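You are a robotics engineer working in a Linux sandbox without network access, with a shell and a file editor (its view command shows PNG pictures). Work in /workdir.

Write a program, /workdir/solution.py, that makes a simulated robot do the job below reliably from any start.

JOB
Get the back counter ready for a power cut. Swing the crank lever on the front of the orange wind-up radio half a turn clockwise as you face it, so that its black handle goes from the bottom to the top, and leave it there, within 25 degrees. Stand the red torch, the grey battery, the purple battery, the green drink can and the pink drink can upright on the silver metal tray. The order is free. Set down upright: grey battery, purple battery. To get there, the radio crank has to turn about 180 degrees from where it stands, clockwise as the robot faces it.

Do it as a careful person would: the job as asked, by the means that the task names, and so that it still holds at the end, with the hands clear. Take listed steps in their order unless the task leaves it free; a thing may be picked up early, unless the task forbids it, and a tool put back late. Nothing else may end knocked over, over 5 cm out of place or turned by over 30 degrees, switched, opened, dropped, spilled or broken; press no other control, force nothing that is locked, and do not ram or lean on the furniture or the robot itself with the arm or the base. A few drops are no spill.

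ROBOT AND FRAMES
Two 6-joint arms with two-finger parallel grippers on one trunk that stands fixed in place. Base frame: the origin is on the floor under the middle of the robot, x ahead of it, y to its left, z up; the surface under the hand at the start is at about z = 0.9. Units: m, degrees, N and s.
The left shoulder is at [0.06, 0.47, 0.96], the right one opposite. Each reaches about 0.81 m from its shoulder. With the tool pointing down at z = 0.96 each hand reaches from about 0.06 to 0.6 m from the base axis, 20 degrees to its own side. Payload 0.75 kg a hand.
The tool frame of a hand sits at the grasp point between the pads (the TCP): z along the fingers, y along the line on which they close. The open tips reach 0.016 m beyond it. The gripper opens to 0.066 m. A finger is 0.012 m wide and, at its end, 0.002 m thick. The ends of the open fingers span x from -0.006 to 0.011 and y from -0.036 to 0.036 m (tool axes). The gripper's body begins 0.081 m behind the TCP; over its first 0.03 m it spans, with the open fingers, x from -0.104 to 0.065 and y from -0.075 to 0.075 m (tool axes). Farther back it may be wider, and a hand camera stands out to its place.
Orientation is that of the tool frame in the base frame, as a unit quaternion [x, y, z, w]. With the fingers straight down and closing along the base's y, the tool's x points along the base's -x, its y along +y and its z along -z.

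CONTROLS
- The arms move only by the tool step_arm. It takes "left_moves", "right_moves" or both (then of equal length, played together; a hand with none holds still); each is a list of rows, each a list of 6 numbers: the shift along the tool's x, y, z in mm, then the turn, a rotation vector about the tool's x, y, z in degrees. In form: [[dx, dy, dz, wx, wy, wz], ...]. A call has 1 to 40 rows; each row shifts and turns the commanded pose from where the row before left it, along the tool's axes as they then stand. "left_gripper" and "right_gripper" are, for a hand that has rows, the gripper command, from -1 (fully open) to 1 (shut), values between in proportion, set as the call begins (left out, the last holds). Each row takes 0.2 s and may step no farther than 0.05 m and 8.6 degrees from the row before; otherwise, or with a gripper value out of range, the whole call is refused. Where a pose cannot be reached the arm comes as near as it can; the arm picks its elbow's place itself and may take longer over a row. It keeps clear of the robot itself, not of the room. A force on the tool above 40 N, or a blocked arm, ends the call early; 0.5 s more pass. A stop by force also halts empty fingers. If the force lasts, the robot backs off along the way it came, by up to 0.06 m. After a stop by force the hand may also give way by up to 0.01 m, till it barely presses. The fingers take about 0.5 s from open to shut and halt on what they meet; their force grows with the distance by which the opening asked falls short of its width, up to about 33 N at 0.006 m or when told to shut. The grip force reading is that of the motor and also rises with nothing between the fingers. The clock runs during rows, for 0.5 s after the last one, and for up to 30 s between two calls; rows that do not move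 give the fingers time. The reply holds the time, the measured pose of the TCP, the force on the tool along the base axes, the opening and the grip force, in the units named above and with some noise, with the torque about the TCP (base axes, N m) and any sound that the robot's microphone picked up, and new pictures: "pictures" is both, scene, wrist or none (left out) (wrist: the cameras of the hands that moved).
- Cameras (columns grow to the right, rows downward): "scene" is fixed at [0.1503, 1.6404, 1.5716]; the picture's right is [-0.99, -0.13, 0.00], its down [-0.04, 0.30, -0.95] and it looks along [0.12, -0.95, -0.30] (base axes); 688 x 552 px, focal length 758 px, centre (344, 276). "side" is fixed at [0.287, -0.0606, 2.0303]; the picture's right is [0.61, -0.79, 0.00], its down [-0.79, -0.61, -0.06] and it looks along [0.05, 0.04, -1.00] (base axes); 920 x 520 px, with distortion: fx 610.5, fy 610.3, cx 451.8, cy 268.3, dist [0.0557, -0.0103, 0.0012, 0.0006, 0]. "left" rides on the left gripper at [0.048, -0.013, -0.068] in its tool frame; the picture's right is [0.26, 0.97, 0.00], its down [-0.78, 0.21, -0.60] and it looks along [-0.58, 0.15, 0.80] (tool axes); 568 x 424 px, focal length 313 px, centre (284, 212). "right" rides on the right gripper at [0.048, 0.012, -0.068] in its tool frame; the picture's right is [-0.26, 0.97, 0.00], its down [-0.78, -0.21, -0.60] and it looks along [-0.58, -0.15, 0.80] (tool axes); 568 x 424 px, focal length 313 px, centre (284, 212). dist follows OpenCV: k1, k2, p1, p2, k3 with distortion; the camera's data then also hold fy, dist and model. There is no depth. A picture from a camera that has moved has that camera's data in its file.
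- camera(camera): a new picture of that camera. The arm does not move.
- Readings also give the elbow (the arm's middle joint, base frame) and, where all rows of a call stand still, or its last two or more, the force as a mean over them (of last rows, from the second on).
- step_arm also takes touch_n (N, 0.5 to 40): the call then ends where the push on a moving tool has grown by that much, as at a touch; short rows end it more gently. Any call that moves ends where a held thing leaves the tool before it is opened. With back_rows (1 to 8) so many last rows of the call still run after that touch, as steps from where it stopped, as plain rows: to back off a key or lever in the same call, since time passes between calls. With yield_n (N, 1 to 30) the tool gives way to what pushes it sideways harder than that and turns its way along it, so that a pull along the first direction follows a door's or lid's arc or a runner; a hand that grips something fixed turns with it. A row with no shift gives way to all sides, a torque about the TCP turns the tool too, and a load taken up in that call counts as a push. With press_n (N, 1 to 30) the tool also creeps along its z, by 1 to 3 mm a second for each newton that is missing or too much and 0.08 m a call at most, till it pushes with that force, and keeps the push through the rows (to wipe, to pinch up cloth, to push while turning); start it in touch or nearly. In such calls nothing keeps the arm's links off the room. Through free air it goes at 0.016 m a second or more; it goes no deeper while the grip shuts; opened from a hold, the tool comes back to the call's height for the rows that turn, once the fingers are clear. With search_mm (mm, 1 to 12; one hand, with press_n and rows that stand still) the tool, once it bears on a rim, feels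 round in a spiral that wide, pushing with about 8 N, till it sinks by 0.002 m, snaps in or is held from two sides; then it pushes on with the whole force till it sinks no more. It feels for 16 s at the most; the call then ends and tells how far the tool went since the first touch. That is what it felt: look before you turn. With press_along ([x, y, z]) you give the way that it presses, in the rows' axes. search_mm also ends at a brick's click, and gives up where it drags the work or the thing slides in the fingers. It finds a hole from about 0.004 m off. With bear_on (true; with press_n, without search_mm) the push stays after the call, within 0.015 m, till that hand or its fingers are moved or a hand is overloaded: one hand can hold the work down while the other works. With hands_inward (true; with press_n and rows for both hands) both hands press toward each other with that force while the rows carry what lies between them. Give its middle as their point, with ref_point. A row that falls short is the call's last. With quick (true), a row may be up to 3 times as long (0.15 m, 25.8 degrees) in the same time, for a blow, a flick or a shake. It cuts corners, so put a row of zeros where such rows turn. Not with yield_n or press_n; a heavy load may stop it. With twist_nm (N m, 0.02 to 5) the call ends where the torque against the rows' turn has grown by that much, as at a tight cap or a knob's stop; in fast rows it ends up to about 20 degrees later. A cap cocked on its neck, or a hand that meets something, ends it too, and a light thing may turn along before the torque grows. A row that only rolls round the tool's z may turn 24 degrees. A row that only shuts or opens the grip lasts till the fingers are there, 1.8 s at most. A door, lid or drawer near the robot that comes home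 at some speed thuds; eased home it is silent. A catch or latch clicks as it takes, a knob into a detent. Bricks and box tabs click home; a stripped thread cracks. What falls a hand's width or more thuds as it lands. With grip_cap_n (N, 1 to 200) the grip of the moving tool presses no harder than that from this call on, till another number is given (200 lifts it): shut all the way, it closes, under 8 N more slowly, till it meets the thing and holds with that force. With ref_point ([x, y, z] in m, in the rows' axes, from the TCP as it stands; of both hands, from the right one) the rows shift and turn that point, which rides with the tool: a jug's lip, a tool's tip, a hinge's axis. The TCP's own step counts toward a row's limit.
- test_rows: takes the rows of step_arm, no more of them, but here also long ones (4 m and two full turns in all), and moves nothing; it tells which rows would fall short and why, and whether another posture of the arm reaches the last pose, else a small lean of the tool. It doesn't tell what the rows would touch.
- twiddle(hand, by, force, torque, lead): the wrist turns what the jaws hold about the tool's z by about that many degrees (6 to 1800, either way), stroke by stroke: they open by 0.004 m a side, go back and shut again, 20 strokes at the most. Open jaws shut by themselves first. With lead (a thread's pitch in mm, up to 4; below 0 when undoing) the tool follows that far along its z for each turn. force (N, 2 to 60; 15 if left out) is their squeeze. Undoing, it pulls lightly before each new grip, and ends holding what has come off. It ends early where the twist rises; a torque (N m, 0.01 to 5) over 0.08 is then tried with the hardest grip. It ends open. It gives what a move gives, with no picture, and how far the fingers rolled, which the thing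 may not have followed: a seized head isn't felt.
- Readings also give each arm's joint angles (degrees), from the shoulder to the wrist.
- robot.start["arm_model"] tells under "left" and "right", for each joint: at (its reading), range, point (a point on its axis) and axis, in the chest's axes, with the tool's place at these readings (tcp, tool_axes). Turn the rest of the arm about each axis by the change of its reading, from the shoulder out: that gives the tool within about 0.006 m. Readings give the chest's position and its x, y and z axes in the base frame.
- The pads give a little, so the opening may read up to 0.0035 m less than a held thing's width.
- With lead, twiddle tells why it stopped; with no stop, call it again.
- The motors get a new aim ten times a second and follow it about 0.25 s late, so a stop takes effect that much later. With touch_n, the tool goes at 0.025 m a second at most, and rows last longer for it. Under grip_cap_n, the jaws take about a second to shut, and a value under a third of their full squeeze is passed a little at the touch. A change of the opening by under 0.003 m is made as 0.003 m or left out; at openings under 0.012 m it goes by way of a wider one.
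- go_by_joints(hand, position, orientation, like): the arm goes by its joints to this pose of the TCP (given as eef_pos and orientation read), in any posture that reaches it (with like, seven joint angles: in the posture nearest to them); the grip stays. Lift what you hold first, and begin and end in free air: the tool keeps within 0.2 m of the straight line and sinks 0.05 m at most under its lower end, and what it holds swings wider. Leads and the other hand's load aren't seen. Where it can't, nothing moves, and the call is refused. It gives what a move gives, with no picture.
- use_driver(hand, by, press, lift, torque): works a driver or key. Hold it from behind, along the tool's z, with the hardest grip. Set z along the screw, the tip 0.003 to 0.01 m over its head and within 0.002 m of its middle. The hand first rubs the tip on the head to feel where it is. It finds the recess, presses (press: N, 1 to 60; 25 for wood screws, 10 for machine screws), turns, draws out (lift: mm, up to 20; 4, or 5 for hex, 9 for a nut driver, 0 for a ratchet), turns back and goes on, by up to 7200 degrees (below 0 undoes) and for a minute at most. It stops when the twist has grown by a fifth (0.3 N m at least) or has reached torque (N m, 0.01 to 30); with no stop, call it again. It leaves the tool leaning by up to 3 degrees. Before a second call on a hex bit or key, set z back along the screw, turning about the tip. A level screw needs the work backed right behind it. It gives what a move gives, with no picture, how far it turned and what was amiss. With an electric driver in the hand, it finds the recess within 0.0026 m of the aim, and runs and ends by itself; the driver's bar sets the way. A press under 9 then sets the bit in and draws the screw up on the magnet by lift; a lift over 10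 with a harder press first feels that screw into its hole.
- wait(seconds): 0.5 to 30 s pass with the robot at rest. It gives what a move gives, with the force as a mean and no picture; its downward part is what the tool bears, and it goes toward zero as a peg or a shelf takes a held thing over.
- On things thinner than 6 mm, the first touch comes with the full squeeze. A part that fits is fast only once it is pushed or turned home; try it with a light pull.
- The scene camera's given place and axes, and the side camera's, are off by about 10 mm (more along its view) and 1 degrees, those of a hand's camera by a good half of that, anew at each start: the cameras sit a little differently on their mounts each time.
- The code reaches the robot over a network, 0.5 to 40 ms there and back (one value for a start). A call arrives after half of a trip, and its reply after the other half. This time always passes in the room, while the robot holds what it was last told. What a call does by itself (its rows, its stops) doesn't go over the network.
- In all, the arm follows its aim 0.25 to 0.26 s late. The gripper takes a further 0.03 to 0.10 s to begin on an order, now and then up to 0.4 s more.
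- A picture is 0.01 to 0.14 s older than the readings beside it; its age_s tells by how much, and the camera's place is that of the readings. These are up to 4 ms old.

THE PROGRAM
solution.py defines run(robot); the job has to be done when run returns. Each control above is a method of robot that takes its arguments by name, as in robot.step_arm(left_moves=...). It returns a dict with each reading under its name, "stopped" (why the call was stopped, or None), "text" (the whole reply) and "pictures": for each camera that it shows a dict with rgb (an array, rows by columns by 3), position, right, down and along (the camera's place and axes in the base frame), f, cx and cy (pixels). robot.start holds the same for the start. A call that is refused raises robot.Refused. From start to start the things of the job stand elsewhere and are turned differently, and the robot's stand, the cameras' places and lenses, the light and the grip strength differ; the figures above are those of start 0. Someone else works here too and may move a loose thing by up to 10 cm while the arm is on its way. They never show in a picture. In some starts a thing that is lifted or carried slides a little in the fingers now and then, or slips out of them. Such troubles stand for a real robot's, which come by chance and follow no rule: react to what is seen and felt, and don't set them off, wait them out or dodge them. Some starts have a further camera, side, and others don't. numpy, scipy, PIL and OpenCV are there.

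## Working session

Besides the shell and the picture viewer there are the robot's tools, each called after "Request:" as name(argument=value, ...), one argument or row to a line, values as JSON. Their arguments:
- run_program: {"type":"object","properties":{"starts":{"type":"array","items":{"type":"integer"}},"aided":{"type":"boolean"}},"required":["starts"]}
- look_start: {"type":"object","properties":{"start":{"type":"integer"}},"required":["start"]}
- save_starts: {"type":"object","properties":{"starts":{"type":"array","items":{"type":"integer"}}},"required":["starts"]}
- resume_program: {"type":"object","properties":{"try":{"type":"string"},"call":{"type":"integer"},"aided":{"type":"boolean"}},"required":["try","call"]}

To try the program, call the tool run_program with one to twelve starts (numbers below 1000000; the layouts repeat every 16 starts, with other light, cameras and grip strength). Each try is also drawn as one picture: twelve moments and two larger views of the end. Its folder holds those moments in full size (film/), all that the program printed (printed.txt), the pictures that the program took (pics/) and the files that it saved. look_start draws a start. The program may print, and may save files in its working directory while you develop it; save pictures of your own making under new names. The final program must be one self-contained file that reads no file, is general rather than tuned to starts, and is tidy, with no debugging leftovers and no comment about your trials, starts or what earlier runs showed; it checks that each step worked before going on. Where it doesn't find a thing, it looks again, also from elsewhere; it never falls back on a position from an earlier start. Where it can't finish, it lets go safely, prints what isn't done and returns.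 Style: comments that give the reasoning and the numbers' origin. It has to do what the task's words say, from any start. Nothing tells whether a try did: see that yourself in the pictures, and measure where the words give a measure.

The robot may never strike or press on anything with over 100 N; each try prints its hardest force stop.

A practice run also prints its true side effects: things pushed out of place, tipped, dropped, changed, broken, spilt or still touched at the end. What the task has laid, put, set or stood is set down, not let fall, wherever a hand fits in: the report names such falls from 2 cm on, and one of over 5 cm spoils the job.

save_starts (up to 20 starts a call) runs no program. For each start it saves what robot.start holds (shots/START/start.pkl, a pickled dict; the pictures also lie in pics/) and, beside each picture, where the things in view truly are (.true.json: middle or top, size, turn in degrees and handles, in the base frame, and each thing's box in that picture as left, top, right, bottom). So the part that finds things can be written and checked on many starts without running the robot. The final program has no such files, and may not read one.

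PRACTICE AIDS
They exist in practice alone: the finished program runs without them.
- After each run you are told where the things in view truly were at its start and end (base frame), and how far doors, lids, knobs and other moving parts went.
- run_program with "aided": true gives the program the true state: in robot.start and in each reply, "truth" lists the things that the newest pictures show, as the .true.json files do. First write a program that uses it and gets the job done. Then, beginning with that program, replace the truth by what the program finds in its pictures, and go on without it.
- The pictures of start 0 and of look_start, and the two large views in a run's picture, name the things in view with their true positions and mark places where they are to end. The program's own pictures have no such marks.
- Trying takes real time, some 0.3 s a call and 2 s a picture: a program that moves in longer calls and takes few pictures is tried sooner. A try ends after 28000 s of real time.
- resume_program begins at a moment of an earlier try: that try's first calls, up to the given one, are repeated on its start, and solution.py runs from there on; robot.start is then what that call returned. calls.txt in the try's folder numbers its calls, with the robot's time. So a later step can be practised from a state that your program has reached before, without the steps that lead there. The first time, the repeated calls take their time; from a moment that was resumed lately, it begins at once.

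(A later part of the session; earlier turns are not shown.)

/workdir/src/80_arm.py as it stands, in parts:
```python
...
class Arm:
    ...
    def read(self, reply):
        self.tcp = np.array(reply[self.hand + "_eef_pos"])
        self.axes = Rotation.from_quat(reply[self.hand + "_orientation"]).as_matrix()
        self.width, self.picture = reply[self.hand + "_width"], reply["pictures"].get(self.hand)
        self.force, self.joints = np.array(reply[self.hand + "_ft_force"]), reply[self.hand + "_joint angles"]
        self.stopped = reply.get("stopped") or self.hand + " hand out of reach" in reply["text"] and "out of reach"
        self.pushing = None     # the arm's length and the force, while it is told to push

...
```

Request:
run_program(
  starts=[100,101,102,103,104,105,106,107,108,109,110,111],
)

```text
start 100: the program ran to its end; ended at 614 s after 243 calls; force stops 0; side effects: none; picture: runs/029_start100/film.png
truly, at the start (base frame, m): radio crank middle [0.657, 0.14, 0.961], turned to 0.0 degrees (shut 0.0, open 360.0); torch battery middle [0.341, -0.252, 0.93], turned -22.0 degrees; baking tray middle [0.479, 0.142, 0.909], turned 102.0 degrees; torch middle [0.402, -0.143, 0.975], turned 105.0 degrees; torch battery middle [0.511, -0.242, 0.93], turned -160.0 degrees; drink can middle [0.344, 0.523, 0.967], turned -59.0 degrees; drink can middle [0.433, 0.468, 0.967], turned -3.0 degrees; wind-up radio power switch middle [0.67, 0.25, 1.035], turned to 0.0 degrees (shut 0.0, open 90.0); pod key middle [0.599, 0.43, 0.904], turned -72.0 degrees; pod key middle [0.6, 0.486, 0.904], turned -78.0 degrees
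truly, at the end (base frame, m): radio crank middle [0.657, 0.139, 1.009], turned to 183.0 degrees (shut 0.0, open 360.0); torch battery middle [0.413, 0.093, 0.934], turned 14.0 degrees; baking tray middle [0.479, 0.142, 0.909], turned 102.0 degrees; torch middle [0.519, 0.042, 0.979], turned 63.0 degrees; torch battery middle [0.425, 0.001, 0.934], turned -118.0 degrees; drink can middle [0.502, 0.143, 0.971], turned -106.0 degrees; drink can middle [0.427, 0.224, 0.971], turned -37.0 degrees
truly, parts that move: radio crank turns from 0 (shut) to 360 (open) degrees: 0 at the start, 0 to 183 on the way, 183 at the end; wind-up radio power switch turns from 0 (shut) to 90 (open) degrees: 0 at the start, 0 to 0 on the way, 0 at the end
Done: the crank is at the top and the things are on the tray.

start 101: the program ran to its end; ended at 632 s after 253 calls; force stops 0; side effects: none; picture: runs/029_start101/film.png
truly, at the start (base frame, m): radio crank middle [0.657, -0.11, 0.961], turned to 0.0 degrees (shut 0.0, open 360.0); torch battery middle [0.504, -0.434, 0.93], turned 68.0 degrees; baking tray middle [0.443, -0.106, 0.909], turned -68.0 degrees; torch middle [0.416, -0.398, 0.975], turned -16.0 degrees; torch battery middle [0.688, -0.394, 0.93], turned -2.0 degrees; drink can middle [0.445, 0.176, 0.967], turned -4.0 degrees; drink can middle [0.482, 0.272, 0.967], turned -169.0 degrees; pod key middle [0.675, 0.35, 0.904], turned -90.0 degrees; petty cash box lid middle [0.673, 0.67, 0.976], turned to -0.0 degrees (shut 0.0, open 105.0); pod key middle [0.675, 0.293, 0.904], turned -84.0 degrees; petty cash box middle [0.675, 0.67, 0.926], turned -90.0 degrees; pod key middle [0.675, 0.236, 0.904], turned -78.0 degrees; wind-up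 radio power switch middle [0.67, 0.0, 1.035], turned to 0.0 degrees (shut 0.0, open 90.0); pod key middle [0.674, 0.18, 0.904], turned -72.0 degrees
truly, at the end (base frame, m): radio crank middle [0.657, -0.11, 1.009], turned to 180.5 degrees (shut 0.0, open 360.0); torch battery middle [0.398, -0.219, 0.934], turned 69.0 degrees; baking tray middle [0.443, -0.106, 0.909], turned -68.0 degrees; torch middle [0.465, -0.104, 0.979], turned 14.0 degrees; torch battery middle [0.49, -0.191, 0.934], turned 69.0 degrees; drink can middle [0.361, -0.069, 0.971], turned -75.0 degrees; drink can middle [0.438, 0.025, 0.971], turned 164.0 degrees
truly, parts that move: radio crank turns from 0 (shut) to 360 (open) degrees: 0 at the start, 0 to 180.5 on the way, 180.5 at the end; petty cash box lid turns from 0 (shut) to 105 (open) degrees: -0 at the start, -0 to -0 on the way, -0 at the end; wind-up radio power switch turns from 0 (shut) to 90 (open) degrees: 0 at the start, 0 to 0 on the way, 0 at the end; pod key cabinet door turns from 0 (shut) to 105 (open) degrees: 0 at the start, 0 to 0 on the way, 0 at the end
The green can has slid 5 mm in the fingers.
The pink can has slid 4 mm in the fingers.
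Done: the crank is at the top and the things are on the tray.

start 102: the program ran to its end; ended at 650 s after 251 calls; force stops 0; side effects: none; picture: runs/029_start102/film.png
truly, at the start (base frame, m): radio crank middle [0.657, 0.09, 0.961], turned to 0.0 degrees (shut 0.0, open 360.0); torch battery middle [0.436, -0.276, 0.93], turned 2.0 degrees; baking tray middle [0.387, 0.072, 0.909], turned -77.0 degrees; torch middle [0.285, -0.231, 0.975], turned 58.0 degrees; torch battery middle [0.562, -0.21, 0.93], turned -134.0 degrees; drink can middle [0.324, 0.351, 0.967], turned -179.0 degrees; drink can middle [0.375, 0.442, 0.967], turned 24.0 degrees; pod key middle [0.535, 0.38, 0.904], turned -72.0 degrees; wind-up radio power switch middle [0.67, 0.2, 1.035], turned to 0.0 degrees (shut 0.0, open 90.0); pod key middle [0.536, 0.436, 0.904], turned -78.0 degrees; pod key middle [0.536, 0.493, 0.904], turned -84.0 degrees
truly, at the end (base frame, m): radio crank middle [0.657, 0.089, 1.009], turned to 182.6 degrees (shut 0.0, open 360.0); torch battery middle [0.323, 0.055, 0.934], turned -3.0 degrees; baking tray middle [0.387, 0.072, 0.909], turned -77.0 degrees; torch middle [0.383, -0.029, 0.979], turned 66.0 degrees; torch battery middle [0.486, -0.031, 0.934], turned -146.0 degrees; drink can middle [0.422, 0.081, 0.971], turned 124.0 degrees; drink can middle [0.336, 0.152, 0.971], turned -23.0 degrees
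truly, parts that move: radio crank turns from 0 (shut) to 360 (open) degrees: 0 at the start, -0.3 to 182.6 on the way, 182.6 at the end; wind-up radio power switch turns from 0 (shut) to 90 (open) degrees: 0 at the start, 0 to 0 on the way, 0 at the end
Setback (purple battery): the purple battery doesn't show where it was
Done: the crank is at the top and the things are on the tray.

start 103: the program did not end by itself; ended at 56 s after 12 calls; force stops 0; side effects: none; picture: runs/029_start103/film.png
truly, at the start (base frame, m): radio crank middle [0.707, 0.14, 0.961], turned to 0.0 degrees (shut 0.0, open 360.0); torch battery middle [0.442, -0.279, 0.93], turned 131.0 degrees; baking tray middle [0.554, 0.101, 0.909], turned 91.0 degrees; torch middle [0.354, -0.107, 0.975], turned -111.0 degrees; torch battery middle [0.554, -0.133, 0.93], turned -88.0 degrees; drink can middle [0.572, 0.522, 0.967], turned -87.0 degrees; drink can middle [0.551, 0.427, 0.967], turned -86.0 degrees; post tray middle [0.635, -0.5, 0.932], turned -90.0 degrees; wind-up radio power switch middle [0.72, 0.25, 1.035], turned to 0.0 degrees (shut 0.0, open 90.0)
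truly, at the end (base frame, m): radio crank middle [0.707, 0.14, 0.961], turned to 0.0 degrees (shut 0.0, open 360.0); torch battery middle [0.442, -0.279, 0.93], turned 131.0 degrees; baking tray middle [0.554, 0.101, 0.909], turned 91.0 degrees; torch middle [0.354, -0.107, 0.975], turned -111.0 degrees; torch battery middle [0.554, -0.133, 0.93], turned -88.0 degrees; drink can middle [0.572, 0.522, 0.967], turned -87.0 degrees; drink can middle [0.551, 0.427, 0.967], turned -86.0 degrees
truly, parts that move: radio crank turns from 0 (shut) to 360 (open) degrees: 0 at the start, 0 to 0 on the way, 0 at the end; wind-up radio power switch turns from 0 (shut) to 90 (open) degrees: 0 at the start, 0 to 0 on the way, 0 at the end

start 104: the program ran to its end; ended at 619 s after 244 calls; force stops 0; side effects: none; picture: runs/029_start104/film.png
truly, at the start (base frame, m): radio crank middle [0.707, 0.14, 0.961], turned to 0.0 degrees (shut 0.0, open 360.0); torch battery middle [0.504, -0.3, 0.93], turned 107.0 degrees; baking tray middle [0.484, -0.008, 0.909], turned -5.0 degrees; torch middle [0.334, -0.369, 0.975], turned 44.0 degrees; torch battery middle [0.467, -0.229, 0.93], turned -177.0 degrees; drink can middle [0.331, 0.406, 0.967], turned 176.0 degrees; drink can middle [0.42, 0.23, 0.967], turned 32.0 degrees; pod key middle [0.616, 0.494, 0.904], turned -90.0 degrees; pod key middle [0.616, 0.437, 0.904], turned -84.0 degrees
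truly, at the end (base frame, m): radio crank middle [0.707, 0.14, 1.009], turned to 180.1 degrees (shut 0.0, open 360.0); torch battery middle [0.534, -0.071, 0.934], turned -159.0 degrees; baking tray middle [0.484, -0.008, 0.909], turned -5.0 degrees; torch middle [0.38, -0.068, 0.979], turned 91.0 degrees; torch battery middle [0.476, -0.002, 0.934], turned -130.0 degrees; drink can middle [0.562, 0.025, 0.971], turned 164.0 degrees; drink can middle [0.381, 0.032, 0.971], turned 13.0 degrees
truly, parts that move: radio crank turns from 0 (shut) to 360 (open) degrees: 0 at the start, 0 to 180.1 on the way, 180.1 at the end; wind-up radio power switch turns from 0 (shut) to 90 (open) degrees: 0 at the start, 0 to 0 on the way, 0 at the end
Done: the crank is at the top and the things are on the tray.

start 105: the program ran to its end; ended at 600 s after 243 calls; force stops 0; side effects: none; picture: runs/029_start105/film.png
truly, at the start (base frame, m): radio crank middle [0.657, 0.04, 0.961], turned to 0.0 degrees (shut 0.0, open 360.0); torch battery middle [0.464, -0.27, 0.93], turned -125.0 degrees; baking tray middle [0.453, -0.009, 0.909], turned 162.0 degrees; torch middle [0.442, -0.361, 0.975], turned 6.0 degrees; torch battery middle [0.54, -0.308, 0.93], turned 175.0 degrees; drink can middle [0.35, 0.389, 0.967], turned 136.0 degrees; drink can middle [0.479, 0.392, 0.967], turned 96.0 degrees; wind-up radio power switch middle [0.67, 0.15, 1.035], turned to 0.0 degrees (shut 0.0, open 90.0); pod key middle [0.612, 0.33, 0.904], turned -72.0 degrees
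truly, at the end (base frame, m): radio crank middle [0.657, 0.04, 1.009], turned to 181.3 degrees (shut 0.0, open 360.0); torch battery middle [0.539, -0.035, 0.934], turned -79.0 degrees; baking tray middle [0.453, -0.009, 0.909], turned 162.0 degrees; torch middle [0.35, -0.013, 0.979], turned 48.0 degrees; torch battery middle [0.458, -0.081, 0.934], turned -144.0 degrees; drink can middle [0.457, 0.026, 0.971], turned 57.0 degrees; drink can middle [0.375, 0.085, 0.971], turned 39.0 degrees
truly, parts that move: radio crank turns from 0 (shut) to 360 (open) degrees: 0 at the start, -0.4 to 181.3 on the way, 181.3 at the end; wind-up radio power switch turns from 0 (shut) to 90 (open) degrees: 0 at the start, 0 to 0 on the way, 0 at the end; pod key cabinet door turns from 0 (shut) to 105 (open) degrees: 0 at the start, 0 to 0 on the way, 0 at the end
The pink can has slid 12 mm in the fingers.
Done: the crank is at the top and the things are on the tray.

start 106: the program did not end by itself; ended at 48 s after 9 calls; force stops 0; side effects: none; picture: runs/029_start106/film.png
truly, at the start (base frame, m): radio crank middle [0.657, 0.09, 0.961], turned to 0.0 degrees (shut 0.0, open 360.0); torch battery middle [0.333, -0.348, 0.93], turned 74.0 degrees; baking tray middle [0.506, -0.01, 0.909], turned -107.0 degrees; torch middle [0.409, -0.344, 0.975], turned 66.0 degrees; torch battery middle [0.479, -0.378, 0.93], turned -158.0 degrees; drink can middle [0.314, 0.366, 0.967], turned -167.0 degrees; drink can middle [0.452, 0.281, 0.967], turned -90.0 degrees; pod key middle [0.566, 0.454, 0.904], turned -90.0 degrees; petty cash box lid middle [0.673, 0.87, 0.976], turned to -0.0 degrees (shut 0.0, open 105.0); petty cash box middle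 [0.675, 0.87, 0.926], turned -90.0 degrees; pod key middle [0.566, 0.397, 0.904], turned -84.0 degrees
truly, at the end (base frame, m): radio crank middle [0.657, 0.09, 0.961], turned to 0.0 degrees (shut 0.0, open 360.0); torch battery middle [0.333, -0.348, 0.93], turned 74.0 degrees; baking tray middle [0.506, -0.01, 0.909], turned -107.0 degrees; torch middle [0.409, -0.344, 0.975], turned 66.0 degrees; torch battery middle [0.479, -0.378, 0.93], turned -158.0 degrees; drink can middle [0.314, 0.366, 0.967], turned -167.0 degrees; drink can middle [0.452, 0.281, 0.967], turned -90.0 degrees; pod key middle [0.565, 0.284, 0.904], turned -72.0 degrees; wind-up radio power switch middle [0.67, 0.2, 1.035], turned to 0.0 degrees (shut 0.0, open 90.0); pod key middle [0.566, 0.34, 0.904], turned -78.0 degrees; pod key middle [0.566, 0.397, 0.904], turned -84.0 degrees
truly, parts that move: radio crank turns from 0 (shut) to 360 (open) degrees: 0 at the start, 0 to 0 on the way, 0 at the end; petty cash box lid turns from 0 (shut) to 105 (open) degrees: -0 at the start, -0 to -0 on the way, -0 at the end; wind-up radio power switch turns from 0 (shut) to 90 (open) degrees: 0 at the start, 0 to 0 on the way, 0 at the end

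start 107: the program ran to its end; ended at 631 s after 243 calls; force stops 0; side effects: none; picture: runs/029_start107/film.png
truly, at the start (base frame, m): radio crank middle [0.707, -0.06, 0.961], turned to 0.0 degrees (shut 0.0, open 360.0); torch battery middle [0.504, -0.425, 0.93], turned -14.0 degrees; baking tray middle [0.481, -0.014, 0.909], turned 8.0 degrees; torch middle [0.474, -0.337, 0.975], turned -178.0 degrees; torch battery middle [0.547, -0.265, 0.93], turned -126.0 degrees; drink can middle [0.361, 0.348, 0.967], turned 121.0 degrees; drink can middle [0.393, 0.243, 0.967], turned 161.0 degrees; pod key middle [0.615, 0.265, 0.904], turned -72.0 degrees; pod key middle [0.616, 0.321, 0.904], turned -78.0 degrees; wind-up radio power switch middle [0.72, 0.05, 1.035], turned to 0.0 degrees (shut 0.0, open 90.0)
truly, at the end (base frame, m): radio crank middle [0.707, -0.058, 1.008], turned to 174.9 degrees (shut 0.0, open 360.0); torch battery middle [0.455, -0.084, 0.934], turned 68.0 degrees; baking tray middle [0.479, -0.015, 0.909], turned 8.0 degrees; torch middle [0.351, -0.029, 0.979], turned -155.0 degrees; torch battery middle [0.547, -0.073, 0.934], turned -96.0 degrees; drink can middle [0.568, 0.033, 0.971], turned 116.0 degrees; drink can middle [0.445, 0.015, 0.971], turned 159.0 degrees
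truly, parts that move: radio crank turns from 0 (shut) to 360 (open) degrees: 0 at the start, -0.5 to 174.9 on the way, 174.9 at the end; wind-up radio power switch turns from 0 (shut) to 90 (open) degrees: 0 at the start, 0 to 0 on the way, 0 at the end; pod key cabinet door turns from 0 (shut) to 105 (open) degrees: 0 at the start, 0 to 0 on the way, 0 at the end
Done: the crank is at the top and the things are on the tray.

start 108: the program ran to its end; ended at 645 s after 245 calls; force stops 0; side effects: none; picture: runs/029_start108/film.png
truly, at the start (base frame, m): radio crank middle [0.657, 0.14, 0.961], turned to 0.0 degrees (shut 0.0, open 360.0); torch battery middle [0.31, -0.302, 0.93], turned 109.0 degrees; baking tray middle [0.487, 0.164, 0.909], turned -178.0 degrees; torch middle [0.361, -0.21, 0.975], turned 24.0 degrees; torch battery middle [0.627, -0.199, 0.93], turned 52.0 degrees; drink can middle [0.319, 0.419, 0.967], turned 1.0 degrees; drink can middle [0.457, 0.412, 0.967], turned -74.0 degrees; wind-up radio power switch middle [0.67, 0.25, 1.035], turned to 0.0 degrees (shut 0.0, open 90.0); pod key middle [0.609, 0.43, 0.904], turned -72.0 degrees; pod key middle [0.61, 0.486, 0.904], turned -78.0 degrees; pod key middle [0.61, 0.543, 0.904], turned -84.0 degrees
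truly, at the end (base frame, m): radio crank middle [0.657, 0.139, 1.009], turned to 183.5 degrees (shut 0.0, open 360.0); torch battery middle [0.359, 0.097, 0.934], turned 151.0 degrees; baking tray middle [0.487, 0.164, 0.909], turned -178.0 degrees; torch middle [0.452, 0.098, 0.979], turned 22.0 degrees; torch battery middle [0.388, 0.166, 0.934], turned 73.0 degrees; drink can middle [0.481, 0.199, 0.971], turned -22.0 degrees; drink can middle [0.577, 0.169, 0.971], turned -126.0 degrees
truly, parts that move: radio crank turns from 0 (shut) to 360 (open) degrees: 0 at the start, -0.2 to 183.5 on the way, 183.5 at the end; wind-up radio power switch turns from 0 (shut) to 90 (open) degrees: 0 at the start, 0 to 0 on the way, 0 at the end
Done: the crank is at the top and the things are on the tray.

start 109: the program ran to its end; ended at 658 s after 243 calls; force stops 0; side effects: none; picture: runs/029_start109/film.png
truly, at the start (base frame, m): radio crank middle [0.707, 0.09, 0.961], turned to 0.0 degrees (shut 0.0, open 360.0); torch battery middle [0.55, -0.272, 0.93], turned -109.0 degrees; baking tray middle [0.486, 0.162, 0.909], turned 19.0 degrees; torch middle [0.511, -0.193, 0.975], turned -20.0 degrees; torch battery middle [0.59, -0.151, 0.93], turned -27.0 degrees; drink can middle [0.358, 0.552, 0.967], turned 108.0 degrees; drink can middle [0.414, 0.413, 0.967], turned -176.0 degrees; wind-up radio power switch middle [0.72, 0.2, 1.035], turned to 0.0 degrees (shut 0.0, open 90.0); pod key middle [0.615, 0.448, 0.904], turned -72.0 degrees
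truly, at the end (base frame, m): radio crank middle [0.707, 0.087, 1.008], turned to 186.8 degrees (shut 0.0, open 360.0); torch battery middle [0.4, 0.053, 0.934], turned -72.0 degrees; baking tray middle [0.486, 0.162, 0.909], turned 19.0 degrees; torch middle [0.368, 0.137, 0.979], turned -31.0 degrees; torch battery middle [0.49, 0.079, 0.934], turned 11.0 degrees; drink can middle [0.478, 0.203, 0.971], turned 29.0 degrees; drink can middle [0.587, 0.162, 0.971], turned 134.0 degrees
truly, parts that move: radio crank turns from 0 (shut) to 360 (open) degrees: 0 at the start, 0 to 186.8 on the way, 186.8 at the end; wind-up radio power switch turns from 0 (shut) to 90 (open) degrees: 0 at the start, 0 to 0 on the way, 0 at the end
Done: the crank is at the top and the things are on the tray.

start 110: the program ran to its end; ended at 592 s after 242 calls; force stops 0; side effects: none; picture: runs/029_start110/film.png
truly, at the start (base frame, m): radio crank middle [0.657, 0.14, 0.961], turned to 0.0 degrees (shut 0.0, open 360.0); torch battery middle [0.566, -0.308, 0.93], turned 165.0 degrees; baking tray middle [0.44, 0.099, 0.909], turned 149.0 degrees; torch middle [0.411, -0.17, 0.975], turned -66.0 degrees; torch battery middle [0.483, -0.176, 0.93], turned 82.0 degrees; drink can middle [0.37, 0.519, 0.967], turned -3.0 degrees; drink can middle [0.547, 0.45, 0.967], turned 97.0 degrees; wind-up radio power switch middle [0.67, 0.25, 1.035], turned to 0.0 degrees (shut 0.0, open 90.0)
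truly, at the end (base frame, m): radio crank middle [0.657, 0.14, 1.009], turned to 181.1 degrees (shut 0.0, open 360.0); torch battery middle [0.516, -0.017, 0.934], turned -87.0 degrees; baking tray middle [0.44, 0.099, 0.909], turned 149.0 degrees; torch middle [0.332, 0.09, 0.979], turned -42.0 degrees; torch battery middle [0.436, 0.028, 0.934], turned 117.0 degrees; drink can middle [0.399, 0.168, 0.971], turned -53.0 degrees; drink can middle [0.506, 0.105, 0.971], turned 60.0 degrees
truly, parts that move: radio crank turns from 0 (shut) to 360 (open) degrees: 0 at the start, -0.4 to 181.1 on the way, 181.1 at the end; wind-up radio power switch turns from 0 (shut) to 90 (open) degrees: 0 at the start, 0 to 0 on the way, 0 at the end; pod key cabinet door turns from 0 (shut) to 105 (open) degrees: 0 at the start, 0 to 0 on the way, 0 at the end
The green can has slid 5 mm in the fingers.
Done: the crank is at the top and the things are on the tray.

start 111: the program ran to its end; ended at 598 s after 242 calls; force stops 0; side effects: none; picture: runs/029_start111/film.png
truly, at the start (base frame, m): radio crank middle [0.707, -0.16, 0.961], turned to 0.0 degrees (shut 0.0, open 360.0); torch battery middle [0.517, -0.389, 0.93], turned -53.0 degrees; baking tray middle [0.477, -0.062, 0.909], turned -12.0 degrees; torch middle [0.419, -0.373, 0.975], turned 103.0 degrees; torch battery middle [0.624, -0.378, 0.93], turned -148.0 degrees; drink can middle [0.474, 0.19, 0.967], turned 5.0 degrees; drink can middle [0.447, 0.311, 0.967], turned -8.0 degrees; pod key middle [0.615, 0.266, 0.904], turned -72.0 degrees; pod key middle [0.616, 0.322, 0.904], turned -78.0 degrees; wind-up radio power switch middle [0.72, -0.05, 1.035], turned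 to 0.0 degrees (shut 0.0, open 90.0)
truly, at the end (base frame, m): radio crank middle [0.707, -0.161, 1.009], turned to 182.6 degrees (shut 0.0, open 360.0); torch battery middle [0.573, -0.086, 0.934], turned 16.0 degrees; baking tray middle [0.477, -0.062, 0.909], turned -12.0 degrees; torch middle [0.38, -0.081, 0.979], turned 139.0 degrees; torch battery middle [0.499, -0.137, 0.934], turned -91.0 degrees; drink can middle [0.487, -0.024, 0.971], turned -89.0 degrees; drink can middle [0.409, 0.024, 0.971], turned -39.0 degrees
truly, parts that move: radio crank turns from 0 (shut) to 360 (open) degrees: 0 at the start, 0 to 182.6 on the way, 182.6 at the end; wind-up radio power switch turns from 0 (shut) to 90 (open) degrees: 0 at the start, 0 to 0 on the way, 0 at the end; petty cash box lid turns from 0 (shut) to 105 (open) degrees: -0 at the start, -0 to -0 on the way, -0 at the end
Done: the crank is at the top and the things are on the tray.
```

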